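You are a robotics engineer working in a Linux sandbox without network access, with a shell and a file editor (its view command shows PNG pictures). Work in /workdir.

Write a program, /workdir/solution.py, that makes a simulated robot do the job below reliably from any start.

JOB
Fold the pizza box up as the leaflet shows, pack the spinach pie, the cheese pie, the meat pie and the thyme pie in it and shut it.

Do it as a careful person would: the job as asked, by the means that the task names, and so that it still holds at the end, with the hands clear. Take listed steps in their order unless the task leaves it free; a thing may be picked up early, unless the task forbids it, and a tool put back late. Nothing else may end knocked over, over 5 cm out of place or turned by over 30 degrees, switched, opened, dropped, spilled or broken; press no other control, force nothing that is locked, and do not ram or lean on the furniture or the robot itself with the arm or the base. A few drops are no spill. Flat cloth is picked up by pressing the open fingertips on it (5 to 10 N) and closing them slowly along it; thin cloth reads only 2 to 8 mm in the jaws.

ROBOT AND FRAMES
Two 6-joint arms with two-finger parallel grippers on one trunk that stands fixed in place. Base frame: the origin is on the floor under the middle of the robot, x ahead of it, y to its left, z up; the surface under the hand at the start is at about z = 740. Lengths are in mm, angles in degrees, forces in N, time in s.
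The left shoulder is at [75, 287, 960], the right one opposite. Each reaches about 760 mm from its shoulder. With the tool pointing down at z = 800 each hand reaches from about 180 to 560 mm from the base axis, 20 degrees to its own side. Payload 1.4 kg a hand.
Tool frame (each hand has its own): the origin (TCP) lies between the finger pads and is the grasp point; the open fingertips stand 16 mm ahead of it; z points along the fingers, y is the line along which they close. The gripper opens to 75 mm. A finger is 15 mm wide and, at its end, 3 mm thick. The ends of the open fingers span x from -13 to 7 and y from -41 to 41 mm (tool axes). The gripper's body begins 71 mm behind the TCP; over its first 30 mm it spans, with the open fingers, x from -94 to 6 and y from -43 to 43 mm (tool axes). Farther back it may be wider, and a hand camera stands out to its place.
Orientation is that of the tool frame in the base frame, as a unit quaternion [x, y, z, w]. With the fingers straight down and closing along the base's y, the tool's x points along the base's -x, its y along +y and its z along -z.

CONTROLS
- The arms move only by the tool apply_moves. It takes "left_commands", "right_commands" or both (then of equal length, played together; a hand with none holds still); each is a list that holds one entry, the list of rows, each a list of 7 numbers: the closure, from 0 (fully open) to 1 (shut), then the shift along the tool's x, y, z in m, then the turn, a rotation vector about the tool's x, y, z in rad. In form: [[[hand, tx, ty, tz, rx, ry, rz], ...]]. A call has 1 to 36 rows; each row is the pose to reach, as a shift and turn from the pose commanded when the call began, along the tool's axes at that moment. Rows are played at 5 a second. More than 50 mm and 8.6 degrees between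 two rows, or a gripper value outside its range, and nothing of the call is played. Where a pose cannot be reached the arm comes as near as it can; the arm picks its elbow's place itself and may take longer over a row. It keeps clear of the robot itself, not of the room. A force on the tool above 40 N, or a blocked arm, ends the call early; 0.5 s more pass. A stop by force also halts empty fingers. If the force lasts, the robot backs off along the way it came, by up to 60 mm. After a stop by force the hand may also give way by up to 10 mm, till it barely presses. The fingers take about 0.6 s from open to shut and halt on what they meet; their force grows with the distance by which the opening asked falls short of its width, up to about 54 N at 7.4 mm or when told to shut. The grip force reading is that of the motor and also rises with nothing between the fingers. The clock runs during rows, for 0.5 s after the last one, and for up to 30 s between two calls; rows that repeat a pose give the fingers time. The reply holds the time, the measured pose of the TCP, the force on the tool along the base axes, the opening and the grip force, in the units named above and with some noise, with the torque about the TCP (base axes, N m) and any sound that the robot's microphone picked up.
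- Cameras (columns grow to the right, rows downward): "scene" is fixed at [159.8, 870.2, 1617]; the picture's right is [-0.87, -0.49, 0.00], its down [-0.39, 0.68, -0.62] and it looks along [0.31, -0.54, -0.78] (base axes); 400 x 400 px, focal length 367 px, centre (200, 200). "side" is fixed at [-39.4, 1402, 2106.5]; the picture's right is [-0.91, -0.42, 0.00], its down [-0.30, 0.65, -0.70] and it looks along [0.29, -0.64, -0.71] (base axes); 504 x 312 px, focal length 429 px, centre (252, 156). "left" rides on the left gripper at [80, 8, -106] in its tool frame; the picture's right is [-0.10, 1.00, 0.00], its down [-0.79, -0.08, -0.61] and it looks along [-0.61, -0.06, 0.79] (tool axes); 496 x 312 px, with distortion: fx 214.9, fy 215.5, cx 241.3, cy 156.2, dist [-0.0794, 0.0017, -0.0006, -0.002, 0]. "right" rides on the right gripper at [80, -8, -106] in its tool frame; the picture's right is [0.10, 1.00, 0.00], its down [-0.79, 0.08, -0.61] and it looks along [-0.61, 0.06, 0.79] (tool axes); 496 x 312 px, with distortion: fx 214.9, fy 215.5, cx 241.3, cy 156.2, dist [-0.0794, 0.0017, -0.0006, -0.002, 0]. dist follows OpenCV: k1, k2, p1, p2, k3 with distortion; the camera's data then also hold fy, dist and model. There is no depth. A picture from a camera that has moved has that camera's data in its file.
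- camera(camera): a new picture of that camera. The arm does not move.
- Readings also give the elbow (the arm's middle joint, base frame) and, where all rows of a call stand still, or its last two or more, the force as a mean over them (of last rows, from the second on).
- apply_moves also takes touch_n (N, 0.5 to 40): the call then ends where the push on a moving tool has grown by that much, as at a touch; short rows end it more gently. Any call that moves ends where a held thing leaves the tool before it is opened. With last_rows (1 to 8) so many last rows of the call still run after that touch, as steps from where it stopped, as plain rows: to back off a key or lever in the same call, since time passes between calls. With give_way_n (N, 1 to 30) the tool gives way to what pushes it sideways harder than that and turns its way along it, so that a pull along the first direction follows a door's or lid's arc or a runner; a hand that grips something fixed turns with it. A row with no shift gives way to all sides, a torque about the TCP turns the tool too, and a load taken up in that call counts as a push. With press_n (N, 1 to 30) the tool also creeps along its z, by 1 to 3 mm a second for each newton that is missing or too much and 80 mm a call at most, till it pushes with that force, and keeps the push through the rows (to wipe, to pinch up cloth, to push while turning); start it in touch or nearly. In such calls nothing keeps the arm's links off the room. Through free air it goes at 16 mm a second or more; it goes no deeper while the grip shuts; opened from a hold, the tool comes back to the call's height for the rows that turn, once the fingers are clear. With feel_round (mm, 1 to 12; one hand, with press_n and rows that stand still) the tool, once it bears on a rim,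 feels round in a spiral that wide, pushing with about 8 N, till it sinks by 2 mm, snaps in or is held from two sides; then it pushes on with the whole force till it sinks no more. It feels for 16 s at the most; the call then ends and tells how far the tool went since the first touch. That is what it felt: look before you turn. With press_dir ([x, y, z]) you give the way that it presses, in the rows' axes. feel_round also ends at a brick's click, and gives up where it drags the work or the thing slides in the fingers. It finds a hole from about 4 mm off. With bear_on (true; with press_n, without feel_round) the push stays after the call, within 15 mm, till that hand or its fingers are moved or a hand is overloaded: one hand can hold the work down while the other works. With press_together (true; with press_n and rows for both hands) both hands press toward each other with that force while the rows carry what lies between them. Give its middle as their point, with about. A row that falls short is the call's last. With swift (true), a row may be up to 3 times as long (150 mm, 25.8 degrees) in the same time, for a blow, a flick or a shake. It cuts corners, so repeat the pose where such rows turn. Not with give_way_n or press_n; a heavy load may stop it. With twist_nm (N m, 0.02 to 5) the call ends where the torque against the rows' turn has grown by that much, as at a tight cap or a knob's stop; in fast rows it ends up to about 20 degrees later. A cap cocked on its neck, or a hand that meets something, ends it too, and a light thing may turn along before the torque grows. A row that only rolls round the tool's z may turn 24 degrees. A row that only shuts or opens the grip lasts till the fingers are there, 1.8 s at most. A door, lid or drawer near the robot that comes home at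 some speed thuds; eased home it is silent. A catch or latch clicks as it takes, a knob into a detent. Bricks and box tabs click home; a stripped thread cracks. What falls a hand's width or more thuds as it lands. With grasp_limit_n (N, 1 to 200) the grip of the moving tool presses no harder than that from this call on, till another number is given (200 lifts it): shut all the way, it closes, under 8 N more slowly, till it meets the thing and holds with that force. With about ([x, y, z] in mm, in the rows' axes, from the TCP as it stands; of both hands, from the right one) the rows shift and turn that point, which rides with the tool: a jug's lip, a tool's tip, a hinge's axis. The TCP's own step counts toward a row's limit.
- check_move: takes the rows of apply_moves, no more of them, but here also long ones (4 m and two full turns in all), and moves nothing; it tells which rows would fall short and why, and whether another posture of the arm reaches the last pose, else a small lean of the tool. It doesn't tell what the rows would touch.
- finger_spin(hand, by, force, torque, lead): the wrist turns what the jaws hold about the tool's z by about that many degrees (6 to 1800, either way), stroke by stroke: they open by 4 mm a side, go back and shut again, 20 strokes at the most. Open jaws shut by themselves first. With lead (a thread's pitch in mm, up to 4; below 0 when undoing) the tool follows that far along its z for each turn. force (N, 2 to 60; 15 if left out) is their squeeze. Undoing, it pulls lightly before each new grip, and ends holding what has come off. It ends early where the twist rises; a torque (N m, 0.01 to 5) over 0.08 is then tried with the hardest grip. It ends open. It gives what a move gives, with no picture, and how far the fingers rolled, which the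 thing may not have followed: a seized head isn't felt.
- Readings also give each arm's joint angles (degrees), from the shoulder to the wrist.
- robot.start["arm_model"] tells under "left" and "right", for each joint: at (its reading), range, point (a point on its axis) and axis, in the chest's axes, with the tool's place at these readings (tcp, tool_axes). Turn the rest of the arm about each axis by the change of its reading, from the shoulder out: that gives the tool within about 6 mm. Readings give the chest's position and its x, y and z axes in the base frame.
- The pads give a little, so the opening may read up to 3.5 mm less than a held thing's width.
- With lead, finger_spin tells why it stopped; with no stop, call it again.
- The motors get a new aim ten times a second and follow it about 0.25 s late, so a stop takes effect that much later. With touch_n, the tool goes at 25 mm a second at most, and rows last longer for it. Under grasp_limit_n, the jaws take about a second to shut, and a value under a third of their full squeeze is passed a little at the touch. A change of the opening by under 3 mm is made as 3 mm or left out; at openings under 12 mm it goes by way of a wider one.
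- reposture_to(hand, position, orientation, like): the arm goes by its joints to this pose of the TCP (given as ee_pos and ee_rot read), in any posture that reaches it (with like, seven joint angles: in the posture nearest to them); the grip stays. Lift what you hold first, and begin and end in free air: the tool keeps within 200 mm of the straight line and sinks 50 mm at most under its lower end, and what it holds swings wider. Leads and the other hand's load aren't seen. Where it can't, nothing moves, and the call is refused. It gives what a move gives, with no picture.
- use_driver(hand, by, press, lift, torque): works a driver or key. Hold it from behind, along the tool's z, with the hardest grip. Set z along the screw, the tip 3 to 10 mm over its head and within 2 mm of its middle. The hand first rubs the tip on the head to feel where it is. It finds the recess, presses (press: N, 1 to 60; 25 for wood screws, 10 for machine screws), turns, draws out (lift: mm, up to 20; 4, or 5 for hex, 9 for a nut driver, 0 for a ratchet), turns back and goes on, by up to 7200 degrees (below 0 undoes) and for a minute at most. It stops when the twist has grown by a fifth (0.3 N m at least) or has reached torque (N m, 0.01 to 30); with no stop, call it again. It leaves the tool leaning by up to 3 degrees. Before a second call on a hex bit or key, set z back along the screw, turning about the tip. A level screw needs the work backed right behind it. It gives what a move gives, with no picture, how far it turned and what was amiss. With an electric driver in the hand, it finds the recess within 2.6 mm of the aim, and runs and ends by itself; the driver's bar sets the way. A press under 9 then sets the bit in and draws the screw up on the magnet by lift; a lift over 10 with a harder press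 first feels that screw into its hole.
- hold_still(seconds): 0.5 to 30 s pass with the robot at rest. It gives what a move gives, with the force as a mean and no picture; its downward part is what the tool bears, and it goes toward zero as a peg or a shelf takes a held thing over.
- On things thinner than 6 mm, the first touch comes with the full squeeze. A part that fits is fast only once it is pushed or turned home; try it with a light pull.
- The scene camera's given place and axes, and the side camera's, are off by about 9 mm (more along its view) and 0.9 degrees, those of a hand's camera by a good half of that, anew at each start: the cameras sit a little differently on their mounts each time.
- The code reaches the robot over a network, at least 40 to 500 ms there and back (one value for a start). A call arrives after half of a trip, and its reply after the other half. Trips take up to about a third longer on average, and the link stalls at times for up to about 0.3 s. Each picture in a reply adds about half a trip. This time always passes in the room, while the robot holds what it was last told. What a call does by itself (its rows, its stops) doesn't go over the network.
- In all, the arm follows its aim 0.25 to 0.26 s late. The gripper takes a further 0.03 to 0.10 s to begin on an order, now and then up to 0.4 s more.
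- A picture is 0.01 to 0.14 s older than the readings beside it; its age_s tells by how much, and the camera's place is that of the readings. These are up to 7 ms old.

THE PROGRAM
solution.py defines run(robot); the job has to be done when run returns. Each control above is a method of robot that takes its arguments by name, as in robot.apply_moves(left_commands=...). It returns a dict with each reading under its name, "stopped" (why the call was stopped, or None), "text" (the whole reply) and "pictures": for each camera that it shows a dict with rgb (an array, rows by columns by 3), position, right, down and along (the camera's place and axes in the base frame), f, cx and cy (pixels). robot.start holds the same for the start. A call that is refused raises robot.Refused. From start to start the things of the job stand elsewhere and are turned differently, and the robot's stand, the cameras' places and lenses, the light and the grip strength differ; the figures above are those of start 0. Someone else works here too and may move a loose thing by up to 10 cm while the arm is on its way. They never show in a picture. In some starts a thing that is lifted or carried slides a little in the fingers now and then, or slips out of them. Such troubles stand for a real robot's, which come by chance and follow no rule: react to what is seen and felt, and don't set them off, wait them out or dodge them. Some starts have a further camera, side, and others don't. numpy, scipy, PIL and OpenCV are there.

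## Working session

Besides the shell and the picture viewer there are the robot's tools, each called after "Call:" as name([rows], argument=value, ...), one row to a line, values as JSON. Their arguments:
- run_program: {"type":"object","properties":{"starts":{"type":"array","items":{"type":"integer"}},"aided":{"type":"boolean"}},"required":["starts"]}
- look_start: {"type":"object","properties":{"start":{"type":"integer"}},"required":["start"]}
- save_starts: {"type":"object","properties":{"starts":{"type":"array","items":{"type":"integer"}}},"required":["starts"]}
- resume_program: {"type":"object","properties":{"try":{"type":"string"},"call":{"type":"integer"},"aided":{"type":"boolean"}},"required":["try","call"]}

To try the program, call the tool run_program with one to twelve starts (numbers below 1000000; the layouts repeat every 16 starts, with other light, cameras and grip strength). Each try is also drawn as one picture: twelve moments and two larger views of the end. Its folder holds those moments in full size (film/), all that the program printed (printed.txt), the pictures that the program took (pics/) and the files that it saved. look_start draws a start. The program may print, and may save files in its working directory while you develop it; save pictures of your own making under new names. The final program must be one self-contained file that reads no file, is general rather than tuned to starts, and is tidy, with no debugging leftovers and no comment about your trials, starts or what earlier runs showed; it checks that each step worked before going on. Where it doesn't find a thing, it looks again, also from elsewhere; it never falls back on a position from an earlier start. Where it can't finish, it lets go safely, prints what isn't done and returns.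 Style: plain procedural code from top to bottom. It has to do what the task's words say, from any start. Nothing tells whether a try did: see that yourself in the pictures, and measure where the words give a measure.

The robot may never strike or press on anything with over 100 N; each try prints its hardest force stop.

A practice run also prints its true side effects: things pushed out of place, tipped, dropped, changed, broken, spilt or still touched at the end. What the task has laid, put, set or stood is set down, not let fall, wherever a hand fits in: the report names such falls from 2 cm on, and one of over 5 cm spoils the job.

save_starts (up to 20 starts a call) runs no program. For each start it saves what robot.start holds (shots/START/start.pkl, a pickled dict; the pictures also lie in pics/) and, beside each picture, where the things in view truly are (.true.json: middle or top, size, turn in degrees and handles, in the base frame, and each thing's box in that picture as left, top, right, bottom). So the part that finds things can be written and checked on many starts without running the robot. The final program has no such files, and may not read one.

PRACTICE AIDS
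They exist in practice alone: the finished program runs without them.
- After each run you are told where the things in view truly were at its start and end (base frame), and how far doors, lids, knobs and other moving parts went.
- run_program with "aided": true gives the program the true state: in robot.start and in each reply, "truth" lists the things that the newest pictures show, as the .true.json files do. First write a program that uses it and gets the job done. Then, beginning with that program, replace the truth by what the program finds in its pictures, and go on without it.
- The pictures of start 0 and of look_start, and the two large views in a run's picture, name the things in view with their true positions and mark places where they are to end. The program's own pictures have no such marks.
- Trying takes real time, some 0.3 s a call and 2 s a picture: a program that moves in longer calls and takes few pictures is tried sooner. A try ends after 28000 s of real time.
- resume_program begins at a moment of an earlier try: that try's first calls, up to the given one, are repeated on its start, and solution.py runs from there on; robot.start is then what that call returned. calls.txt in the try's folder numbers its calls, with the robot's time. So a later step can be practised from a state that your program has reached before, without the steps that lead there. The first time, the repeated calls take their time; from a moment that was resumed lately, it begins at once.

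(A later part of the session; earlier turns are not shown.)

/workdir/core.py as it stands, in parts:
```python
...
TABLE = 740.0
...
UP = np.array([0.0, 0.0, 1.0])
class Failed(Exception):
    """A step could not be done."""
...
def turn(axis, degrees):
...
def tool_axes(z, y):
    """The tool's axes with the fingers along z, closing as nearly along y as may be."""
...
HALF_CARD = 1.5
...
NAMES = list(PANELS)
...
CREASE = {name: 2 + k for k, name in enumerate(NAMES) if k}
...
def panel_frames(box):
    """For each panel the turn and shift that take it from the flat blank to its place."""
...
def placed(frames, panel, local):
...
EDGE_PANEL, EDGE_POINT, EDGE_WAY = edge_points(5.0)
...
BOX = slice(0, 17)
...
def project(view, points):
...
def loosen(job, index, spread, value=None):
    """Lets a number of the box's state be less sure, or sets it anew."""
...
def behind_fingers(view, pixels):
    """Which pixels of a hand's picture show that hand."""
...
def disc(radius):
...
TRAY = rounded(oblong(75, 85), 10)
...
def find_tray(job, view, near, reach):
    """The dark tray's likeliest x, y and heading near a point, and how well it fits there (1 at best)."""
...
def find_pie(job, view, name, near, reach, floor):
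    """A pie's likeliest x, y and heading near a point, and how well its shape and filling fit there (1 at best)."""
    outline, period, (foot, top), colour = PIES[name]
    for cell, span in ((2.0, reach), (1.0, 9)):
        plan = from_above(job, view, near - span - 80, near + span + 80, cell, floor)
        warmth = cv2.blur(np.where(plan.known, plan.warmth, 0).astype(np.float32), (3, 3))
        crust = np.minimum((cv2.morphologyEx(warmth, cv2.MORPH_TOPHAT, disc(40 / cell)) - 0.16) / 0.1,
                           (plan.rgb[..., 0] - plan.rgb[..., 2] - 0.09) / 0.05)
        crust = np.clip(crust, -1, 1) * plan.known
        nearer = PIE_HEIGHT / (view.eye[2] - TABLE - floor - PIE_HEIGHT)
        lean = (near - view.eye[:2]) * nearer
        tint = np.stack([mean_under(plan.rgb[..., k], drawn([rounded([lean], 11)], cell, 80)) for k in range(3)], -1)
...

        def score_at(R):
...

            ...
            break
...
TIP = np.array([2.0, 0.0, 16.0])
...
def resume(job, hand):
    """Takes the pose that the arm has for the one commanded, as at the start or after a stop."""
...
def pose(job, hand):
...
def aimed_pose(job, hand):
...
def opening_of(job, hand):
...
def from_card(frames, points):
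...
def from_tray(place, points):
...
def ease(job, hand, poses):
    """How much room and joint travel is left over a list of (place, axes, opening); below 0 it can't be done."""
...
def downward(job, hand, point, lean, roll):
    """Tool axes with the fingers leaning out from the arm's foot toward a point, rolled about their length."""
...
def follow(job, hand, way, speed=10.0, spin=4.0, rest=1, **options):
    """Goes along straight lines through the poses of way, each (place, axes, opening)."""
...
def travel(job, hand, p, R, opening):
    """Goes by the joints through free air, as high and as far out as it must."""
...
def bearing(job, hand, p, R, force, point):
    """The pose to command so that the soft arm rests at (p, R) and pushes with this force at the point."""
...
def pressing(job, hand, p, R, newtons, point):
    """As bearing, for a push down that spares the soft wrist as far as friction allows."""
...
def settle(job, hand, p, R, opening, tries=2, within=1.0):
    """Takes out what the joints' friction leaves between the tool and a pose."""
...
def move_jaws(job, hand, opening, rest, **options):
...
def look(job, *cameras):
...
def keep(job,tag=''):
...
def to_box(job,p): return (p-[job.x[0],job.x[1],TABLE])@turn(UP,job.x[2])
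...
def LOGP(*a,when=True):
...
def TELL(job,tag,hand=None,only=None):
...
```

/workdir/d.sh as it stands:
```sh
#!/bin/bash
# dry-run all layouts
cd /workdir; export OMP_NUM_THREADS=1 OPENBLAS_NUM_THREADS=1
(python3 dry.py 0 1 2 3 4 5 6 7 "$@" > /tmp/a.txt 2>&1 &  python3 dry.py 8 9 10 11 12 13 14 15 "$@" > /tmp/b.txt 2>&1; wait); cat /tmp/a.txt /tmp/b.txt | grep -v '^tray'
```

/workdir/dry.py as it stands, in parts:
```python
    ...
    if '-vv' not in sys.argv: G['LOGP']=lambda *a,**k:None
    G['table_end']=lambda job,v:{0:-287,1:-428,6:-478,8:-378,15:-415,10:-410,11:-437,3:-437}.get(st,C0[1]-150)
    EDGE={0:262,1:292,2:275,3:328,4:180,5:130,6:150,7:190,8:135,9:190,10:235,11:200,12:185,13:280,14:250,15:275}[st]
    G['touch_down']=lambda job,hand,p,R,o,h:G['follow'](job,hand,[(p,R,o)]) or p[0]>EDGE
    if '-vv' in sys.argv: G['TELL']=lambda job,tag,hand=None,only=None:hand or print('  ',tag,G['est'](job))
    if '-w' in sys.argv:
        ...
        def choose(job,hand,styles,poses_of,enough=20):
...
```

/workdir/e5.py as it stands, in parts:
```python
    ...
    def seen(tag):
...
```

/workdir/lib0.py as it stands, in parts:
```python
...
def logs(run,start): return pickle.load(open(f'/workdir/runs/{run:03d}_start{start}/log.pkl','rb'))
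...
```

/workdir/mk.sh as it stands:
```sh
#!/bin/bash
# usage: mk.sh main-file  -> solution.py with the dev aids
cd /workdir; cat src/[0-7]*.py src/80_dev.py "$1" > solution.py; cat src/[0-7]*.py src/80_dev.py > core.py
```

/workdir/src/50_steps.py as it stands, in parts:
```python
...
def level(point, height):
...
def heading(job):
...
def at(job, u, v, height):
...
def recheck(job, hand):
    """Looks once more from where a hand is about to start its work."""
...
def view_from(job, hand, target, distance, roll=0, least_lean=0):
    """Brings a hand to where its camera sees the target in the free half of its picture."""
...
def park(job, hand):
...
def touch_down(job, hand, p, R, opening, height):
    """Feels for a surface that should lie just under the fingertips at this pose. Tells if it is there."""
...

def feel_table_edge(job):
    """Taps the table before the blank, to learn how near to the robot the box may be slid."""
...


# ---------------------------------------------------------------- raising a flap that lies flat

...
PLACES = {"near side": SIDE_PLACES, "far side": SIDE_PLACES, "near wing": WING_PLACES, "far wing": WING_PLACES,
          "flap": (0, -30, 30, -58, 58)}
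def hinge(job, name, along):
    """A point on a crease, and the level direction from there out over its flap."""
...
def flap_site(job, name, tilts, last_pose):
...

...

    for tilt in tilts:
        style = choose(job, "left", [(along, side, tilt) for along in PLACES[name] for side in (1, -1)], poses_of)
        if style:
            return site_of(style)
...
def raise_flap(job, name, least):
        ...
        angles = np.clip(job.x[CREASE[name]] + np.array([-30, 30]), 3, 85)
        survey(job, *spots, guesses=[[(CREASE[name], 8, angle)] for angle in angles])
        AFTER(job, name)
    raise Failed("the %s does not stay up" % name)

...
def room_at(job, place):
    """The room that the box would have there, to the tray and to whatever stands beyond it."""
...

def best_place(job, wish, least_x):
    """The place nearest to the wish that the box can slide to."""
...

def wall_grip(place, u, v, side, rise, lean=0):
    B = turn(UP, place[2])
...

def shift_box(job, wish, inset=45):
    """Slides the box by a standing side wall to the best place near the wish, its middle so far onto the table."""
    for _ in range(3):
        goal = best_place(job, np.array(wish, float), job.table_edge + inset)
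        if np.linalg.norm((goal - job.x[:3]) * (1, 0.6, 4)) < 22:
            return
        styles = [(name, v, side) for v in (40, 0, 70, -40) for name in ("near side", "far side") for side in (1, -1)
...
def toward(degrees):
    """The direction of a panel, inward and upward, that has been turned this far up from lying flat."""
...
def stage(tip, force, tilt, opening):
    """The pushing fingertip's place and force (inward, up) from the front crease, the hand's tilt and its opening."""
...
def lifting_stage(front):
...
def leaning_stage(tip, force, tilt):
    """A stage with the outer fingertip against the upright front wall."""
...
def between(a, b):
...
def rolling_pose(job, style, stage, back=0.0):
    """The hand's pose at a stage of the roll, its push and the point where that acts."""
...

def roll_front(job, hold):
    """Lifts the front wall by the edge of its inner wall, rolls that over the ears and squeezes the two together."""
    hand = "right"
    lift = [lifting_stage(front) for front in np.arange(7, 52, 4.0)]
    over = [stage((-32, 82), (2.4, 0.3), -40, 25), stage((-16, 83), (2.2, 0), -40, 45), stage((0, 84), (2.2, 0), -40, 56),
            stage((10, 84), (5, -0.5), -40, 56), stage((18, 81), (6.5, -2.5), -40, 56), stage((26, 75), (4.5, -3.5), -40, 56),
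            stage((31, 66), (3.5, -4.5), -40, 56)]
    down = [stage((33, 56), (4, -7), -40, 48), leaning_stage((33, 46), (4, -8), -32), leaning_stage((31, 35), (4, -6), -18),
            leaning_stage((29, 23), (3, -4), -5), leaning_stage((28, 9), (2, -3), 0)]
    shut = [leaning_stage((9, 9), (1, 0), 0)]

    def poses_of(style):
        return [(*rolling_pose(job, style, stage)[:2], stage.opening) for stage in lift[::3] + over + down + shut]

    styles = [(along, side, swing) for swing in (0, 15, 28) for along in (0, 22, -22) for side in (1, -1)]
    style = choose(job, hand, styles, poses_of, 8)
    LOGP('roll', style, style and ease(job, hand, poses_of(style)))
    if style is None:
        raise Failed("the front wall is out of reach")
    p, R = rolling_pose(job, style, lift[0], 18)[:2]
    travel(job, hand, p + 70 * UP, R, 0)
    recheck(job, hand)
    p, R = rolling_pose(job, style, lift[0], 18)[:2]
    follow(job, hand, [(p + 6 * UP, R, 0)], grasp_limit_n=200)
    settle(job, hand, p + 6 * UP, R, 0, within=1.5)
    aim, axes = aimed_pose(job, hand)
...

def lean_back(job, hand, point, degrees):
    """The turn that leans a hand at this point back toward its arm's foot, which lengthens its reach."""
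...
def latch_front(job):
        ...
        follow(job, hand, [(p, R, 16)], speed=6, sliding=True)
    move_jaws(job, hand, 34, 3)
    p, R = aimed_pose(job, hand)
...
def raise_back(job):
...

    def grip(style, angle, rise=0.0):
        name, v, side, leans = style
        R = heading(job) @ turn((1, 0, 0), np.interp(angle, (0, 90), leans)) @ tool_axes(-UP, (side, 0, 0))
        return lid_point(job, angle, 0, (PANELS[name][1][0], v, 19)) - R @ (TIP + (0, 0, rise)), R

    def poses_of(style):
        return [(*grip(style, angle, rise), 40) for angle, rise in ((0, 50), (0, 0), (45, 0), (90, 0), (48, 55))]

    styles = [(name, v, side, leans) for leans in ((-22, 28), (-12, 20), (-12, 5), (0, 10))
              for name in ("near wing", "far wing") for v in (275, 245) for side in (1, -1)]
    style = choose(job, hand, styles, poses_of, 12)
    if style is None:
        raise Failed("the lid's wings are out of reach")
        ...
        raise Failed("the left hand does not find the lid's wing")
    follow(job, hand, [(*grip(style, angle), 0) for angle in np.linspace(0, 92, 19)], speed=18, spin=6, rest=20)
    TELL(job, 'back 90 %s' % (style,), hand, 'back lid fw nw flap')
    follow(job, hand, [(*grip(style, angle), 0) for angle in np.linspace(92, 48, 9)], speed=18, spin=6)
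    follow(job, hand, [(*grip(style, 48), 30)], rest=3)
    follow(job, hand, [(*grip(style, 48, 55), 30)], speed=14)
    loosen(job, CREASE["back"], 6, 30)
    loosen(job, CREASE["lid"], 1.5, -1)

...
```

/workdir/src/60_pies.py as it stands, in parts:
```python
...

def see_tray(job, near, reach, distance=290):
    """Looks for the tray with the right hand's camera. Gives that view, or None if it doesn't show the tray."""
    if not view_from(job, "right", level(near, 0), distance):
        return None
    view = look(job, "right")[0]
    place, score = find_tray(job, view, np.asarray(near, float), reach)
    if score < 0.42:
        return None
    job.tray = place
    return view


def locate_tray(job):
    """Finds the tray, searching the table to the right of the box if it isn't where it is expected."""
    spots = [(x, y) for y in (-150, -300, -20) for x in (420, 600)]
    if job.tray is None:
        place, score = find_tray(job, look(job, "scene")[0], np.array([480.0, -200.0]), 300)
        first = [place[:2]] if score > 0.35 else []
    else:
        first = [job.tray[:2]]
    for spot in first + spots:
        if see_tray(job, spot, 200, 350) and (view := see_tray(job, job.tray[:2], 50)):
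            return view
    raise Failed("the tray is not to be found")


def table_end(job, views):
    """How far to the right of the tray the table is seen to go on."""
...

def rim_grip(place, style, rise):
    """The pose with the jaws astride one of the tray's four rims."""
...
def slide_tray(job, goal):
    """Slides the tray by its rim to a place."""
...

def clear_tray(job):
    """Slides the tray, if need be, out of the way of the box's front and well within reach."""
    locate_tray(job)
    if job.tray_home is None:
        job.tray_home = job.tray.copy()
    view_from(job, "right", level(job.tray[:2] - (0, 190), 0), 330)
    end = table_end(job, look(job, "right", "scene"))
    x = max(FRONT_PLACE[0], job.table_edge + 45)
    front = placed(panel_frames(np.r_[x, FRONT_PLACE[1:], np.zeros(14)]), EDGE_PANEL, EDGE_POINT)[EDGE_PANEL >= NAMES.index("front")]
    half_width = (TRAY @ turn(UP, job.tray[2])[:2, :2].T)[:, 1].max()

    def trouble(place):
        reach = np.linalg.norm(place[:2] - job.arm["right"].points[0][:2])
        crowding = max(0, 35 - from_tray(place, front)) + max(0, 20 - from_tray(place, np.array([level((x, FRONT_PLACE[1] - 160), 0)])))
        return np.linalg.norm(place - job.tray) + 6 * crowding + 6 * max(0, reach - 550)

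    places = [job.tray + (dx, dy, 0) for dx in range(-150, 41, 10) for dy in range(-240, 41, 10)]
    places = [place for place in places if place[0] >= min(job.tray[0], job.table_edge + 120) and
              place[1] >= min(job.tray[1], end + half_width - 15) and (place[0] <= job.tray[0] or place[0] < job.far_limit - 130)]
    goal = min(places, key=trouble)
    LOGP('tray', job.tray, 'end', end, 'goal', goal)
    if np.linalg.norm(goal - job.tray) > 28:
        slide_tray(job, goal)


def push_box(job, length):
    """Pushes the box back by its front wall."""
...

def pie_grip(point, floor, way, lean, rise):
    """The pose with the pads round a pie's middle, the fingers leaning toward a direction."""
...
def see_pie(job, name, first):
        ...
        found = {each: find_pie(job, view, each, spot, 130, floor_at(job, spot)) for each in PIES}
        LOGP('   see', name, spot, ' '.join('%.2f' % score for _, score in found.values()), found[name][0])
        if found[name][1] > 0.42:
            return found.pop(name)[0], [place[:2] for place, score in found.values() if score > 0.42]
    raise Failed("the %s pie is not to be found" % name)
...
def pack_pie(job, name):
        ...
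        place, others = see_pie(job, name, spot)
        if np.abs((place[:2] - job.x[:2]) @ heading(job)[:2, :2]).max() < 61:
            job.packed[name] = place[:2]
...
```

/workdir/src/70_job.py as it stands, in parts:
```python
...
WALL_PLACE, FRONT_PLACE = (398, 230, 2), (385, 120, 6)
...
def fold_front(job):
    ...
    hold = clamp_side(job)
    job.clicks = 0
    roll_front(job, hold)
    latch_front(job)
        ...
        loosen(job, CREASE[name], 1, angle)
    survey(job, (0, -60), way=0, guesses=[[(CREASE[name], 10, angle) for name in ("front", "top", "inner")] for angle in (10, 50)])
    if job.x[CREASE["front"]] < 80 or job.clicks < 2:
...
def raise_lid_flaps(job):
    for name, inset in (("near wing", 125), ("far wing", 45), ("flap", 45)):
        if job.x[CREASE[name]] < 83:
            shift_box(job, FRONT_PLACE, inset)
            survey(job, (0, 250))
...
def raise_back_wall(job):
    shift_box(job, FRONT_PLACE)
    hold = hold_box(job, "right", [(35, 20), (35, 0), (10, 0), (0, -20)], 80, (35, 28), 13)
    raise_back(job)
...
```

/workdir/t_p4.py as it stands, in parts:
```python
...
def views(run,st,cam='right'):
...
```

View /workdir/v/a.png

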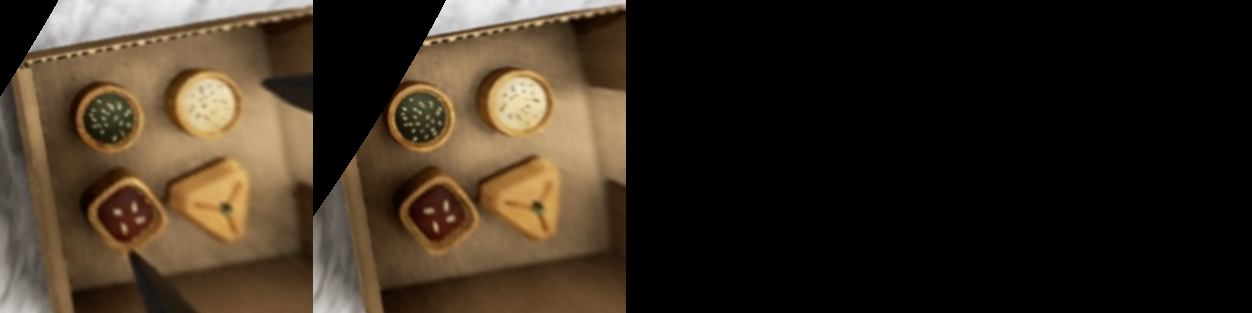

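```bash
cd /workdir && export OMP_NUM_THREADS=1 && cp core.py core_old.py && python3 - <<'E'
p='src/30_see.py'; s=open(p).read()
s=s.replace('''        warmth = cv2.blur(np.where(plan.known, plan.warmth, 0).astype(np.float32), (3, 3))
        crust = np.minimum((cv2.morphologyEx(warmth, cv2.MORPH_TOPHAT, disc(40 / cell)) - 0.16) / 0.1,
                           (plan.rgb[..., 0] - plan.rgb[..., 2] - 0.09) / 0.05)
''','''        warmth = np.where(plan.known, plan.warmth, np.median(plan.warmth[plan.known]) if plan.known.any() else 0)
        warmth = cv2.blur(np.clip(100 * warmth, 0, 255).astype(np.uint8), (3, 3))
        crust = np.minimum((warmth - 16.0 - cv2.medianBlur(warmth, 2 * int(55 / cell) + 1)) / 10,
                           (plan.rgb[..., 0] - plan.rgb[..., 2] - 0.09) / 0.05)
''')
open(p,'w').write(s)
E
./mk.sh m1.py; cat > t_p8.py <<'E'
from t_p4 import *
import core,core_old
for run,st,n0 in[(52,9,820),(50,3,0),(50,6,0),(50,8,0)]:
  for job,L,v in views(run,st):
    T={t['name'][:-4]:np.array(t['centre']) for t in L['truth'] or [] if t['name'].endswith(' pie') and t['centre'][2]<760}
    if L['n']<n0 or not T or v.eye[2]>1075: continue
    out=[]
    for n,c in T.items():
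        px=project(v,c)[0]
        if not(40<px[0]<456 and 25<px[1]<215) or behind_fingers(v,px[None,None])[0,0]: continue
        a,sa=core_old.find_pie(job,v,n,c[:2]+(30,-20),100,4); b,sb=core.find_pie(job,v,n,c[:2]+(30,-20),100,4)
        out.append('%s %.2f>%.2f%s'%(n[:2],sa,sb,' d%.0f'%np.linalg.norm(a[:2]-b[:2]) if np.linalg.norm(a[:2]-b[:2])>2.5 else ''))
    if out: print(st,L['n'],' | '.join(out))
E
python3 t_p8.py | awk 'NR<=22 || NR%3==0'
```

```text
9 854 sp 0.81>0.75
9 857 ch 0.76>0.76 | me 0.72>0.72 | th 0.71>0.71
9 860 me 0.76>0.76 | th 0.79>0.79
9 863 me 0.73>0.73 | th 0.79>0.79
9 866 ch 0.85>0.84 | me 0.67>0.67 | th 0.57>0.57
9 901 sp 0.65>0.70 | ch 0.72>0.75
9 904 me 0.73>0.73 | th 0.72>0.72
9 907 me 0.73>0.73 | th 0.78>0.78
9 910 me 0.72>0.72 | th 0.79>0.79
9 913 sp 0.20>0.15 d84 | me 0.91>0.91
9 948 sp 0.69>0.66 | ch 0.64>0.67 | me 0.54>0.59 d4
9 951 th 0.72>0.72
9 954 th 0.78>0.78
9 957 th 0.78>0.78
9 960 th 0.81>0.81
9 995 sp 0.70>0.71 | ch 0.36>0.58 | me 0.26>0.48 d4 | th 0.22>0.72 d3
9 1001 sp 0.71>0.70 | ch 0.44>0.63 | me 0.42>0.45 d6 | th 0.36>0.57 d4
9 1004 sp 0.61>0.62 | ch 0.28>0.46 | me 0.30>0.27 d16 | th 0.15>0.15 d4
9 1010 me 0.33>0.07 d33
9 1016 sp 0.62>0.54 | me 0.17>0.11 d36
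9 1041 sp 0.71>0.68 | ch 0.47>0.66 | me 0.41>0.47 d6 | th 0.36>0.60
9 1044 sp 0.61>0.63 | ch 0.35>0.49 | me 0.21>0.24 d3 | th 0.13>0.18
9 1056 sp 0.64>0.56 | me 0.18>0.09 d36
3 29 sp 0.79>0.79 | ch 0.84>0.84 | me 0.86>0.86 | th 0.81>0.81
3 69 sp 0.77>0.77 | ch 0.82>0.82 | me 0.84>0.84 | th 0.70>0.70
3 82 sp 0.81>0.81 | ch 0.74>0.74 | me 0.53>0.52
3 117 sp 0.75>0.75 | ch 0.75>0.75 | me 0.78>0.78
3 140 sp 0.49>0.50 | ch -0.32>-0.32
3 161 ch 0.88>0.88 | me 0.87>0.87
3 186 ch 0.78>0.78
3 207 me 0.43>0.42 | th 0.84>0.84
3 245 sp 0.58>0.58 | me 0.78>0.78 | th 0.52>0.52
6 23 sp 0.64>0.64 | ch 0.78>0.79 | me 0.68>0.68 | th 0.81>0.81
6 55 sp 0.58>0.58 | ch 0.73>0.73 | me 0.76>0.76 | th 0.76>0.76
6 64 sp 0.62>0.62 | ch 0.82>0.82
6 87 ch 0.86>0.85 | th 0.64>0.64
6 108 sp 0.67>0.67 | ch 0.85>0.85 | me 0.70>0.70
6 145 sp 0.67>0.67 | ch 0.74>0.74 | me 0.68>0.68
6 168 ch 0.89>0.89 | me 0.78>0.78
8 23 sp 0.70>0.71 | ch 0.78>0.78 | me 0.72>0.72 | th 0.79>0.79
8 57 sp 0.67>0.68 | ch 0.77>0.77 | me 0.80>0.80 | th 0.77>0.77
8 66 sp 0.74>0.74 | me 0.66>0.66
8 93 me 0.72>0.72
8 112 sp 0.58>0.59 | ch 0.89>0.89
8 141 sp 0.71>0.71 | me 0.70>0.70 | th 0.75>0.75
8 164 sp 0.55>0.55 | me 0.82>0.82
8 183 ch 0.85>0.85 | me 0.77>0.77 | th 0.72>0.72
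8 206 ch 0.91>0.91 | me 0.75>0.75
8 247 sp 0.71>0.72 | ch 0.82>0.82 | me 0.70>0.70 | th 0.76>0.76
```

```bash
cd /workdir && awk '/kept .* 4 t=/{f=1} f' runs/052_start9/printed.txt | cut -c1-230 | head -32; python3 - <<'E'
import lib0
for L in lib0.logs(52,9):
    T={t['name']:t for t in L['truth'] or []}
    if L['n']>760 and 'pizza box lid' in T and 'pizza box back wall' in T and L['n']%3==0: print(L['n'],round(L['read']['time']),T['pizza box back wall']['now'],T['pizza box lid']['now'],end=' | ')
E
```

```text
== kept 506 4 t=558
  #531 nw pinch -40,-1 tilt 44/45 op 41.2 true 48 -> est 20 true 23 at [386.7 125.3   6.6] sh 0.98
  #561 nw stand 0,-1 tilt 41/42 op 1.9 true 130  #566 nw parted 0,-1 tilt 41/42 op 13.3 true 133  #569 nw pressed 0,-1 tilt 40/42 op 13.1 true 157 -> est 90 true 88 at [394.  128.5   6.7] sh 0.99
  #609 fw pinch 0,1 tilt 44/45 op 40.8 true 49 -> est 20 true 22 at [393.1 128.    6.8] sh 0.95
 -> est 21 true 25 at [389.8 126.4   8.6] sh 0.94
   #662 row 6 (left hand): the held thing left the tool
  #666 fw stand 0,1 tilt 48/48 op 2.1 true 138  #671 fw parted 0,1 tilt 46/48 op 13.4 true 152   #674 row 27 (left hand): the arm was blocked (hand on something outside)
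  #674 fw pressed 0,1 tilt 51/48 op 13.2 true 129 -> est 93 true 91 at [384.4 123.5  10. ] sh 0.99
  #716 flap pinch -30,1 tilt 45/45 op 39.6 true 49 -> est 21 true 23 at [384.1 123.   10. ] sh 1.00
  #748 flap stand -30,1 tilt 62/62 op 1.9 true 151 -> est 90 true 88 at [386.8 123.3  10.3] sh 0.98
#763 raise the lid's wings and flap est [386.8 123.3  10.3] fs=90 ns=92 ffe=85 nfe=85 fbe=84 nbe=85 front=90 top=81 inner=98 back=1 fw=93 nw=90 flap=90 sh 0.98
      T: fw=91 fbe=84 nw=88 nbe=83 flap=88 fs=88 ns=91 | [378, 131, 741] 10 tilt 0
== kept 765 5 t=828
#787 back 90 ('far wing', 275, -1, (-12, 5)) tip [ 93.9 145.6 163.3] lag [  1  65 -11] F [ 3  9 -4] op 2.5 T: back=90 lid=-38 fw=88 flap=88
#801 raise the back wall est [388.5 121.9  10.2] fs=90 ns=92 ffe=85 nfe=85 fbe=84 nbe=85 front=91 top=81 inner=98 back=14 lid=-4 fw=92 nw=89 flap=89 sh 0.92
      T: nw=88 lid=-21 flap=87 nbe=84 fw=89 back=28 fbe=84 ns=89 fs=88 | [378, 130, 741] 10 tilt 0
== kept 803 6 t=882
   see spinach [ 492. -251.] 0.70 0.68 0.73 0.79 [ 555. -244.  100.]
spinach take 10 28 [-2.  2. 12.] 0.78 put 55 28 [30. 34.]
   touch -0.8
   held 51.1 1.9 -> 51.1
   see spinach [412.  160.6] 0.80 0.11 0.51 0.18 [418.  159.6  20. ]
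   packed [35.7 32. ] [([409.0, 164.0, 753.0], 0)]
   see cheese [ 492. -251.] 0.37 0.68 0.72 0.80 [ 434. -256.    0.]
cheese take 0 16 [-3.  1.  0.] 0.85 put 55 16 [-42.  34.]
   touch -2.0
   held 42.5 4.9 -> 42.5
   see cheese [341.1 147.9] 0.65 0.72 0.28 0.14 [341.1 148.9   0. ]
   packed [-41.8  35. ] [([334.0, 160.0, 752.0], 0)]
   see meat [ 492. -249.] 0.34 -0.17 0.72 0.80 [ 497. -190.   44.]
meat take 44 16 [-3.  0.  0.] 0.91 put 40 16 [ 30. -38.]
   touch -2.0
762 828 0.0 -0.0 | 765 828 0.0 -0.0 | 768 835 0.0 -0.0 | 786 862 90.5 -38.4 | 801 882 28.2 -21.8 | 951 1060 28.2 -21.8 | 954 1062 28.2 -21.8 | 957 1064 28.2 -21.8 | 960 1068 28.2 -21.8 | 1023 1141 28.2 -21.8 | 1029 1146 28.2 -21.8 | 1032 1148 28.2 -21.8 | 1035 1150 28.2 -21.8 | 1038 1152 28.2 -21.8 | 1047 1164 28.2 -21.8 | 1050 1166 28.2 -21.8 | 1053 1170 28.2 -21.8 | 1062 1178 28.2 -21.8 | 
```

```bash
cd /workdir && export OMP_NUM_THREADS=1; grep -h "back 90" runs/04*/printed.txt | cut -c1-200; sed -i "s/G\['TELL'\]=lambda job,tag,hand=None,only=None:hand or print/G['TELL']=lambda job,tag,hand=None,only=None:(hand and tag[:4] not in('back','lid ')) or print/" dry.py; IN=raise_back NS=16 python3 dry.py 9 -w -v | grep -A16 " style ('.* wing" | cut -c1-200
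```

```text
#720 back 90 tips [-93.8  82.2 145. ] [-91.4  82.2 145. ] lag [-0.4  4.6  0.8] [0.1 0.3 1. ] F [-0.9  2.2 -0.3] op 2.4 20.2
#715 back 90 tips [-94.9  89.2 165.8] [-92.5  89.2 165.8] lag [-1.5 11.9 -8.5] [2.5 0.9 0. ] F [ 0.1  3.5 -6.8] op 2.4 18.7
 style ('near wing', 275, 1, (-12, 5)) at [385. 120.   6.]
   ('near wing', 275, 1, (-22, 28)) ['unreachable 5 q [ -33.    7.  133.   48.   70. -117.]']
   ('near wing', 275, -1, (-22, 28)) ['j3:40 el123 c0:49', 'j2:46 el129 c5:20', 'j3:32 el131 c3:80', 'unreachable 57 q [ 33.   7. 107.  83. 111. 117.]']
   ('near wing', 245, 1, (-22, 28)) ['j5:7 el137 c0:50', 'j5:12 el143 c5:38', 'j3:38 el133 c3:82', 'j3:14 el102 c8:-25', 'j3:22 el121 c3:90']
   ('near wing', 245, -1, (-22, 28)) ['j3:43 el129 c0:43', 'j2:41 el134 c5:13', 'j5:32 el135 c3:81', 'unreachable 57 q [ 33.   9. 113.  76. 111. 117.]']
   ('far wing', 275, 1, (-22, 28)) ['j5:12 el86 c5:87', 'j5:15 el92 c5:49', 'j3:24 el84 c9:104', 'unreachable 60 q [ 27.  58.  38.  87. 113. -54.]']
   ('far wing', 275, -1, (-22, 28)) ['j3:25 el76 c5:69', 'j3:35 el81 c5:20', 'j3:24 el84 c9:121', 'unreachable 26 q [ 18.  42.  56.  87. 116. 117.]']
   ('far wing', 245, 1, (-22, 28)) ['j5:16 el89 c5:88', 'j5:19 el94 c5:38', 'j3:28 el86 c9:76', 'unreachable 17 q [ 27.  57.  47.  87. 113. -54.]']
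   ('far wing', 245, -1, (-22, 28)) ['j3:29 el81 c5:59', 'j3:38 el86 c5:13', 'j3:29 el88 c9:92', 'j5:1 el64 c9:-13', 'j3:16 el78 c9:115']
   ('near wing', 275, 1, (-12, 20)) ['j5:11 el138 c0:52', 'j5:13 el144 c0:43', 'j3:32 el130 c3:80', 'j3:13 el102 c8:-6', 'j3:17 el118 c3:93']
   ('near wing', 275, -1, (-12, 20)) ['j2:45 el130 c0:50', 'j2:40 el135 c5:30', 'j3:32 el131 c3:80', 'unreachable 35 q [ 29.   2. 112.  77. 106. 117.]']
   ('near wing', 245, 1, (-12, 20)) ['j5:18 el140 c0:55', 'j5:21 el146 c0:46', 'j3:37 el132 c3:83', 'j3:19 el106 c8:-15', 'j3:22 el121 c3:90']
   ('near wing', 245, -1, (-12, 20)) ['j2:41 el134 c0:49', 'j2:36 el139 c5:31', 'j5:31 el135 c3:81', 'unreachable 35 q [ 29.   3. 117.  70. 106. 117.]']
   ('far wing', 275, 1, (-12, 20)) ['j5:18 el90 c5:99', 'j5:20 el95 c5:54', 'j3:24 el84 c9:102', 'unreachable 16 q [ 25.  50.  48.  87. 107. -58.]']
   ('far wing', 275, -1, (-12, 20)) ['j3:31 el83 c5:79', 'j3:40 el87 c5:29', 'j3:24 el84 c9:118', 'j3:3 el63 c9:23', 'j3:11 el73 c9:143']
   ('far wing', 245, 1, (-12, 20)) ['j5:23 el92 c5:99', 'j5:24 el96 c5:54', 'j3:28 el86 c9:74', 'j3:5 el55 c9:-26', 'j3:15 el75 c9:93']
   ('far wing', 245, -1, (-12, 20)) ['j3:33 el87 c5:77', 'j3:43 el91 c5:31', 'j3:29 el88 c9:90', 'j5:6 el69 c9:1', 'j3:16 el78 c9:113']
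```

```bash
cd /workdir
python3 - <<'E'
p='src/50_steps.py'; s=open(p).read()
a=s.index('def feel_table_edge'); b=s.index('# ---------------------------------------------------------------- raising a flap')
s=s[:a]+'''def tap(job, hand, spot):
    """Tells whether the shut fingertips find the table at a spot."""
    def poses_of(lean):
        R = downward(job, hand, spot, lean, 0)
        return [(level(spot, rise) - R @ TIP, R, 0) for rise in (60, 0)]

    lean = choose(job, hand, (0, 12, 24, 34), poses_of, 10)
    if lean is None:
        return False
    above, on = poses_of(lean)
    travel(job, hand, *above)
    found = touch_down(job, hand, *on, 0)
    follow(job, hand, [above], speed=14)
    return found


def feel_table_edge(job):
    """Taps the table before the blank, to learn how near to the robot the box may be slid."""
    frames = panel_frames(job.x[BOX])
    job.table_edge = job.x[0] - 118
    for x in np.arange(245, job.table_edge - 10, 25):
        y = next(y for y in range(int(job.x[1]) - 100, -900, -20) if from_card(frames, level((x, y), 0)) > 20)
        if tap(job, "left", level((x, y), 0)):
            job.table_edge = x + 5
            return


'''+s[b:]
s=s.replace('''        style = choose(job, "left", [(along, side, tilt) for along in PLACES[name] for side in (1, -1)], poses_of)
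''','''        style = choose(job, "left", [(along, side, tilt) for along in places for side in (1, -1)], poses_of)
''')
s=s.replace('''    for tilt in tilts:
        style = choose(job, "left", [(along''','''    places = [along for along in PLACES[name] if hinge(job, name, along)[0][0] > job.table_edge]
    for tilt in tilts:
        style = choose(job, "left", [(along''')
a=s.index('def best_place'); b=s.index('def wall_grip')
s=s[:a]+'''def support_at(job, place, needs):
    """How far onto the table the box's middle strip and some further points (u, v) of it would lie there."""
    points = np.array([(-45, -100), (-45, 350), *needs])
    return (points @ turn(UP, place[2])[0, :2]).min() + place[0] - job.table_edge


def best_place(job, wish, needs):
    """The place nearest to the wish that the box can slide to."""
    now = job.x[:3]
    needed = min(0, room_at(job, now) - 2)
    steps = np.stack(np.meshgrid(np.arange(-120, 121, 8), np.arange(0, 300, 12), (-12, -6, 0, 6, 12)), -1).reshape(-1, 3)
    for step in sorted(steps, key=lambda step: np.linalg.norm(step * (2, 1, 6))):
        place = wish + step
        if support_at(job, place, needs) >= 12 and room_at(job, place) >= 0 and \\
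                all(room_at(job, now + share * (place - now)) >= needed for share in np.linspace(0.1, 0.9, 9)):
            return place
    return now.copy()


'''+s[b:]
s=s.replace('''def shift_box(job, wish, inset=45):
    """Slides the box by a standing side wall to the best place near the wish, its middle so far onto the table."""''','''def shift_box(job, wish, needs=()):
    """Slides the box by a standing side wall to the best place near the wish."""''')
s=s.replace("job.table_edge + inset)","needs)")
s=s.replace("        if np.linalg.norm((goal - job.x[:3]) * (1, 0.6, 4)) < 22:\n","        if np.linalg.norm((goal - job.x[:3]) * (1, 0.6, 4)) < 16 and support_at(job, job.x[:3], needs) > 2:\n")

# roll_front with recovery
a=s.index('def roll_front'); b=s.index('def lean_back')
s=s[:a]+'''def arch_stage(outer_tip, push):
    """A stage with the wide open jaws astride a front wall that is half rolled."""
    return stage(outer_tip + 75 * toward(130), (push, 0), -50, 75)


def get_under(job, style, first, hold):
    """Tips the box up by the left hand's hold, and slips the right fingertips under the edge of its flat front."""
    hand = "right"
    p, R = rolling_pose(job, style, first, 18)[:2]
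    follow(job, hand, [(p + 20 * UP, R, 0)])
    touch_down(job, hand, p - (p + R @ TIP)[2] * UP + (TABLE + 2.8) * UP, R, 0, 2.8)
    p, R = hold[-1][:2]
    tip, pivot = turn(heading(job)[:, 0], -5), at(job, 0, 110, 0)
    follow(job, "left", [(pivot + tip @ (p - pivot) + 8 * UP, tip @ R, 0)], speed=6, spin=2, rest=2)
    under = rolling_pose(job, style, first, -2)[:2]
    follow(job, hand, [(*under, 0)], speed=6)
    settle(job, hand, *under, 0, within=2)


def roll_front(job, hold):
    """Lifts the front wall by the edge of its inner wall, rolls that over the ears and squeezes the two together."""
    hand = "right"
    front, bent = job.x[CREASE["front"]], job.x[CREASE["top"]] + job.x[CREASE["inner"]]
    lift = [lifting_stage(angle) for angle in np.arange(7, 52, 4.0) if angle >= min(front - 8, 40)]
    over = [stage((-32, 82), (2.4, 0.3), -40, 25), stage((-16, 83), (2.2, 0), -40, 45), stage((0, 84), (2.2, 0), -40, 56),
            stage((10, 84), (5, -0.5), -40, 56), stage((18, 81), (6.5, -2.5), -40, 56), stage((26, 75), (4.5, -3.5), -40, 56)]
    if bent > 48:
        lift, over = [arch_stage((-40, 28), 0)], [arch_stage((-20, 32), 4), arch_stage((-1.5, 32), 7)]
    down = [stage((31, 66), (3.5, -4.5), -40, 56), stage((33, 56), (4, -7), -40, 48), leaning_stage((33, 46), (4, -8), -32),
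            leaning_stage((31, 35), (4, -6), -18), leaning_stage((29, 23), (3, -4), -5), leaning_stage((28, 9), (2, -3), 0)]
    shut = [leaning_stage((9, 9), (1, 0), 0)]

    def poses_of(style):
        return [(*rolling_pose(job, style, stage)[:2], stage.opening) for stage in lift[::3] + over + down + shut]

    styles = [(along, side, swing) for swing in (0, 15, 28) for along in (0, 22, -22) for side in (1, -1)]
    style = choose(job, hand, styles, poses_of, 8)
    LOGP('roll', style, front, bent, style and ease(job, hand, poses_of(style)))
    if style is None:
        raise Failed("the front wall is out of reach")
    p, R = rolling_pose(job, style, lift[0], 18)[:2]
    travel(job, hand, p + 70 * UP, R, lift[0].opening)
    recheck(job, hand)
    if front < 12:
        get_under(job, style, lift[0], hold)
    else:
        follow(job, hand, [(*rolling_pose(job, style, lift[0], 18)[:2], lift[0].opening)])
    p, R = hold[-1][:2]
    follow(job, "left", [(p, R, 0), (*bearing(job, "left", p, R, -24 * UP, p + R @ TIP), 0)], speed=6, spin=2, rest=2)
    last = lift[0]
    for part in (lift + over, down, shut):
        way, steps, last = [], [step for a, b in zip([last] + part, part) for step in between(a, b)], part[-1]
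        for step in steps:
            p, R, force, point = rolling_pose(job, style, step)
            way.append((*bearing(job, hand, p, R, force, point), step.opening))
        follow(job, hand, way, speed=14, spin=5, rest=2, sliding=True, grasp_limit_n=200)
        TELL(job, 'plan %s %.0f' % (to_box(job, point)[1:], step.opening), hand, 'front top inner fs')
    keep(job, 'down')


'''+s[b:]
a=s.index('    hand = "right"\n    for _ in range(3):\n        move_jaws(job, hand, 0, 5, grasp'); b=s.index('    move_jaws(job, hand, 34, 3)')
s=s[:a]+'''    hand = "right"
    for attempt in range(7):
        p, R = pose(job, hand)
        follow(job, hand, [(p, R, job.grip[hand])], speed=14, sliding=True)
        if attempt or opening_of(job, hand) > 12:
            move_jaws(job, hand, opening_of(job, hand) + 6, 3, sliding=True)
            follow(job, hand, [(*level_grip, job.grip[hand])] if attempt else [(p, R, job.grip[hand])], speed=6, sliding=True)
        level_grip = level_grip if attempt else (p, R)
        move_jaws(job, hand, 0, 6, grasp_limit_n=200, sliding=True)
        TELL(job, 'squeezed', hand, 'front top inner')
        if not 6 < opening_of(job, hand) < 28:
            break
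        if opening_of(job, hand) < 12:
            move_jaws(job, hand, 0, 7, grasp_limit_n=22, sliding=True)
            resume(job, hand)
            p, R = aimed_pose(job, hand)
            follow(job, hand, [(*pressing(job, hand, p, R, 28, p + R @ TIP), 0)], rest=5, speed=4, sliding=True)
            TELL(job, 'pushed', hand, 'front top inner')
        if job.clicks >= 2:
            break
    follow(job, hand, [(*pose(job, hand), 0)], speed=14, sliding=True)
    resume(job, hand)
'''+s[b:]

s=s.replace('''        name, v, side, leans = style
        R = heading(job) @ turn((1, 0, 0), np.interp(angle, (0, 90), leans)) @ tool_axes(-UP, (side, 0, 0))
''','''        name, v, leans = style
        R = heading(job) @ turn((1, 0, 0), np.interp(angle, (0, top(style)), leans)) @ tool_axes(-UP, (1, 0, 0))
''')
s=s.replace('''    def grip(style, angle, rise=0.0):
''','''    def top(style):
        return min(92, style[2][1] + 70)

    def grip(style, angle, rise=0.0):
''')
s=s.replace("((0, 50), (0, 0), (45, 0), (90, 0), (48, 55))]","((0, 50), (0, 0), (45, 0), (top(style), 0), (44, 55))]")
s=s.replace('''    styles = [(name, v, side, leans) for leans in ((-22, 28), (-12, 20), (-12, 5), (0, 10))
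              for name in ("near wing", "far wing") for v in (275, 245) for side in (1, -1)]
    style = choose(job, hand, styles, poses_of, 12)
''','''    styles = [(name, v, (first, last)) for last in (26, 20, 14, 7, 0) for first in (-12, 0)
              for name in ("near wing", "far wing") for v in (270, 245)]
    style = choose(job, hand, styles, poses_of, 5)
''')
s=s.replace("np.linspace(0, 92, 19)]","np.linspace(0, top(style), 19)]").replace("np.linspace(92, 48, 9)","np.linspace(top(style), 44, 9)").replace("grip(style, 48","grip(style, 44")
s=s.replace('''    loosen(job, CREASE["lid"], 1.5, -1)''','''    loosen(job, CREASE["lid"], 4, -1)''')
open(p,'w').write(s)

p='src/60_pies.py'; s=open(p).read()
a=s.index('def table_end'); b=s.index('def rim_grip')
s=s[:a]+s[b:]
a=s.index('def clear_tray'); b=s.index('def push_box')
s=s[:a]+'''def clear_tray(job):
    """Slides the tray, if need be, out of the way of the box's front and well within reach."""
    x = max(FRONT_PLACE[0], job.table_edge + 60)
    front = placed(panel_frames(np.r_[x, FRONT_PLACE[1:], np.zeros(14)]), EDGE_PANEL, EDGE_POINT)[EDGE_PANEL >= NAMES.index("front")]

    def trouble(place):
        reach = np.linalg.norm(place[:2] - job.arm["right"].points[0][:2])
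        crowding = max(0, 35 - from_tray(place, front)) + max(0, 20 - from_tray(place, level((x, FRONT_PLACE[1] - 160), 0)))
        return np.linalg.norm(place - job.tray) + 6 * crowding + 6 * max(0, reach - 550)

    places = [job.tray + (dx, dy, 0) for dx in range(-150, 41, 10) for dy in range(-240, 41, 10)]
    places = [place for place in places if min(job.tray[0], job.table_edge + 120) <= place[0] <= max(job.tray[0], job.far_limit - 130)]
    goal = min(places, key=trouble)
    felt = job.tray[1] + (TRAY @ turn(UP, job.tray[2])[:2, :2].T)[:, 1].min() + 10
    while goal[1] - 75 < felt and tap(job, "right", level((min(goal[0], 480), felt - 32), 0)):
        felt -= 32
    goal = min((place for place in places if place[1] - 75 >= felt), key=trouble)
    LOGP('tray', job.tray, 'felt', felt, 'goal', goal)
    if np.linalg.norm(goal - job.tray) > 24:
        slide_tray(job, goal)


'''+s[b:]
s=s.replace('''def see_tray(job, near, reach, distance=290):
    """Looks for the tray with the right hand's camera. Gives that view, or None if it doesn't show the tray."""
    if not view_from(job, "right", level(near, 0), distance):
        return None
    view = look(job, "right")[0]
    place, score = find_tray(job, view, np.asarray(near, float), reach)
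    if score < 0.42:
        return None
    job.tray = place
    return view
''','''def see_tray(job, near, reach, distance=290):
    """Looks for the tray with the right hand's camera. Tells if it is seen."""
    if not view_from(job, "right", level(near, 0), distance):
        return False
    place, score = find_tray(job, look(job, "right")[0], np.asarray(near, float), reach)
    if score > 0.42:
        job.tray = place
    return score > 0.42
''')
s=s.replace('''        if see_tray(job, spot, 200, 350) and (view := see_tray(job, job.tray[:2], 50)):
            return view
''','''        if see_tray(job, spot, 200, 350) and see_tray(job, job.tray[:2], 50):
            return
''')
s=s.replace('''        if found[name][1] > 0.42:
''','''        if found[name][1] <= 0.42 and in_box(job, first):
            place, score = find_pie(job, view, name, first, 18, 2 * HALF_CARD)
            found[name] = place, score + 0.17
        if found[name][1] > 0.42:
''')
s=s.replace('''def pie_grip(''','''def in_box(job, point):
    return np.abs((point[:2] - job.x[:2]) @ heading(job)[:2, :2]).max() < 62


def pie_grip(''',1)
s=s.replace("if np.abs((place[:2] - job.x[:2]) @ heading(job)[:2, :2]).max() < 61:","if in_box(job, place):")
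s=s.replace("        LOGP('   see', name, spot, ' '.join('%.2f' % score for _, score in found.values()), found[name][0])","        LOGP('   see', name, spot, ' '.join('%.2f' % score for _, score in found.values()), found[name][0], when=found[name][1] < 0.55)")
open(p,'w').write(s)

p='src/70_job.py'; s=open(p).read()
s=s.replace('''    locate_tray(job)
    park(job, "right")
    feel_table_edge(job)
    park(job, "left")
    clear_tray(job)
''','''    locate_tray(job)
    if job.tray_home is None:
        job.tray_home = job.tray.copy()
    feel_table_edge(job)
    park(job, "left")
    clear_tray(job)
''')
s=s.replace('''for name, inset in (("near wing", 125), ("far wing", 45), ("flap", 45)):''','''for name, needs in (("near wing", [(-92, 270)]), ("far wing", []), ("flap", [])):''').replace("FRONT_PLACE, inset)","FRONT_PLACE, needs)")
s=s.replace('[(35, 20), (35, 0), (10, 0), (0, -20)], 80,','[(45, 0), (30, 0), (10, 0), (0, -20)], 88,')
s=s.replace('''    job.clicks = 0
''','')
s=s.replace('''guesses=[[(CREASE[name], 10, angle) for name in ("front", "top", "inner")] for angle in (10, 50)])''','''guesses=[
        [(CREASE[name], 10, angle) for name, angle in zip(("front", "top", "inner"), angles)]
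        for angles in ((5, 3, 3), (50, 3, 3), (50, 55, 45), (50, 30, 85))])''')
open(p,'w').write(s)

p='dry.py'; s=open(p).read()
s=s.replace("or p[0]>EDGE","or (p[0]>EDGE and p[1]>END)")
s=s.replace("    G['table_end']=lambda job,v:{0:-287,1:-428,6:-478,8:-378,15:-415,10:-410,11:-437,3:-437}.get(st,C0[1]-150)\n","""    END={0:-280,1:-428,6:-478,8:-378,15:-415,10:-410,11:-437,3:-437}.get(st,C0[1]-150)
    SEED=int(os.environ.get('SEED',0)); rng=np.random.default_rng(SEED*100+st)
    if SEED:
        _b=G['begin']
        def begin(r):
            j=_b(r)
            for h in G['HANDS']: j.x[G['PART'][h]]+=rng.normal(size=28)*G['ARM_SPREAD']*0.8
            return j
        G['begin']=begin
        _u=G['unsettle']
        def unsettle(j,a,b):
            if a>=4: j.x[:3]+=np.clip(rng.normal(size=3),-1.7,1.7)*(a*0.9,a*0.6,b*0.7)
        G['unsettle']=unsettle
""").replace("3:328,","3:338,")
open(p,'w').write(s)
E
./mk.sh m1.py; ./d.sh -vv | grep -E "ok |FAIL|^roll|back 90" | sed 's/ est .*//' | cut -c1-150 | paste -sd' ' | sed 's/ \([0-9]* \(ok\|FAILED\)\)/\n\1/g'
```

```text
0 ok 875s/7c; tray [ 548.  -131.   159.3] felt -268.98007780191597 goal [ 548.  -131.   159.3] roll (0, -1, 0) 0.0 0.0 12.218667294039726    back 90 ('near wing', 270, (-12, 14)) [385. 120.   6.] fs=89 ns=89 ffe=85 nfe=85 fbe=85 nbe=85 front=90 top=81 inner=98 fw=87 nw=87 flap=87
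1 ok 982s/8c; tray [463.2 -90.   92. ] felt -295.8626591555188 goal [ 463.2 -220.    92. ] roll (0, -1, 0) 0.0 0.0 12.226656567595569    back 90 ('near wing', 270, (-12, 14)) [401. 120.   6.] fs=89 ns=89 ffe=85 nfe=85 fbe=85 nbe=85 front=90 top=81 inner=98 fw=87 nw=87 flap=87
2 ok 981s/9c; tray [ 479.  -188.2   93.6] felt -300.44351082536974 goal [ 479.  -218.2   93.6] roll (0, -1, 0) 0.0 0.0 12.226686234159047    back 90 ('near wing', 270, (-12, 14)) [401. 120.   6.] fs=89 ns=89 ffe=85 nfe=85 fbe=85 nbe=85 front=90 top=81 inner=98 fw=87 nw=87 flap=87
3 ok 952s/9c; tray [ 683.2 -286.5   23.9] felt -394.5585406400458 goal [ 603.2 -286.5   23.9] roll (0, -1, 0) 0.0 0.0 22.094632950340646    back 90 ('near wing', 270, (-12, 14)) [401. 120.   0.] fs=89 ns=89 ffe=85 nfe=85 fbe=85 nbe=85 front=90 top=81 inner=98 fw=87 nw=87 flap=87
4 ok 854s/7c; tray [ 433.  -276.5   23.6] felt -384.37303672453413 goal [ 433.  -276.5   23.6] roll (0, -1, 0) 0.0 0.0 12.231269229767577    back 90 ('near wing', 270, (-12, 14)) [385. 120.   6.] fs=89 ns=89 ffe=85 nfe=85 fbe=85 nbe=85 front=90 top=81 inner=98 fw=87 nw=87 flap=87
5 ok 892s/7c; tray [ 324.2 -241.5   36.9] felt -354.42820434570314 goal [ 324.2 -271.5   36.9] roll (0, -1, 0) 0.0 0.0 22.647064819429318    back 90 ('near wing', 270, (-12, 14)) [385. 120.   6.] fs=89 ns=89 ffe=85 nfe=85 fbe=85 nbe=85 front=90 top=81 inner=98 fw=87 nw=87 flap=87
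6 ok 940s/7c; tray [381.  -40.8  42.5] felt -346.07975061478743 goal [ 391.  -260.8   42.5] roll (0, -1, 0) 0.0 0.0 12.235681030852902    back 90 ('near wing', 270, (-12, 14)) [385. 120.   6.] fs=89 ns=89 ffe=85 nfe=85 fbe=85 nbe=85 front=90 top=81 inner=98 fw=87 nw=87 flap=87
7 ok 902s/7c; tray [ 436.8 -225.8   61.8] felt -331.98763364273606 goal [ 436.8 -255.8   61.8] roll (0, -1, 0) 0.0 0.0 12.235674443066387    back 90 ('near wing', 270, (-12, 14)) [385. 120.   6.] fs=89 ns=89 ffe=85 nfe=85 fbe=85 nbe=85 front=90 top=81 inner=98 fw=87 nw=87 flap=87
8 ok 930s/7c; tray [ 409.2 -117.2  136.4] felt -358.5220871974755 goal [ 409.2 -257.2  136.4] roll (0, -1, 0) 0.0 0.0 12.235663579867378    back 90 ('near wing', 270, (-12, 14)) [385. 120.   6.] fs=89 ns=89 ffe=85 nfe=85 fbe=85 nbe=85 front=90 top=81 inner=98 fw=87 nw=87 flap=87
9 ok 851s/6c; tray [ 485.5 -241.5  136.8] felt -354.80104815885 goal [ 485.5 -251.5  136.8] roll (0, -1, 0) 0.0 0.0 12.226804946016038    back 90 ('near wing', 270, (-12, 14)) [385. 120.   6.] fs=89 ns=89 ffe=85 nfe=85 fbe=85 nbe=85 front=90 top=81 inner=98 fw=87 nw=87 flap=87
10 ok 930s/8c; tray [ 628.  -112.   151.1] felt -254.6702347092605 goal [ 588.  -172.   151.1] roll (0, -1, 0) 0.0 0.0 12.226885957592799    back 90 ('near wing', 270, (-12, 14)) [385. 120.   6.] fs=89 ns=89 ffe=85 nfe=85 fbe=85 nbe=85 front=90 top=81 inner=98 fw=87 nw=87 flap=87
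11 ok 945s/9c; tray [ 498.5 -166.    80.1] felt -318.4499697360077 goal [ 498.5 -236.    80.1] roll (0, -1, 0) 0.0 0.0 12.226839551589592    back 90 ('near wing', 270, (-12, 14)) [385. 120.   6.] fs=89 ns=89 ffe=85 nfe=85 fbe=85 nbe=85 front=90 top=81 inner=98 fw=87 nw=87 flap=87
12 ok 881s/7c; tray [ 348.2 -241.    12.9] felt -340.61147104568954 goal [ 348.2 -241.    12.9] roll (0, -1, 0) 0.0 0.0 12.235674367275351    back 90 ('near wing', 270, (-12, 14)) [385. 120.   6.] fs=89 ns=89 ffe=85 nfe=85 fbe=85 nbe=85 front=90 top=81 inner=98 fw=87 nw=87 flap=87
13 ok 952s/9c; tray [ 428.  -300.8  109.8] felt -400.0610469263071 goal [ 428.  -300.8  109.8] roll (0, -1, 0) 0.0 0.0 13.78935998793721    back 90 ('near wing', 270, (-12, 14)) [401. 120.   6.] fs=89 ns=89 ffe=85 nfe=85 fbe=85 nbe=85 front=90 top=81 inner=98 fw=87 nw=87 flap=87
14 ok 945s/9c; tray [ 489.2 -300.8  139.6] felt -414.0551272456728 goal [ 489.2 -300.8  139.6] roll (0, -1, 0) 0.0 0.0 20.18731703800877    back 90 ('near wing', 270, (-12, 14)) [385. 120.   6.] fs=89 ns=89 ffe=85 nfe=85 fbe=85 nbe=85 front=90 top=81 inner=98 fw=87 nw=87 flap=87
15 ok 964s/8c; tray [473.8 -82.  160.2] felt -347.3354893547857 goal [ 473.8 -252.   160.2] roll (0, -1, 0) 0.0 0.0 12.231017592421715    back 90 ('near wing', 270, (-12, 14)) [401. 120.   6.] fs=89 ns=89 ffe=85 nfe=85 fbe=85 nbe=85 front=90 top=81 inner=98 fw=87 nw=87 flap=87
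```

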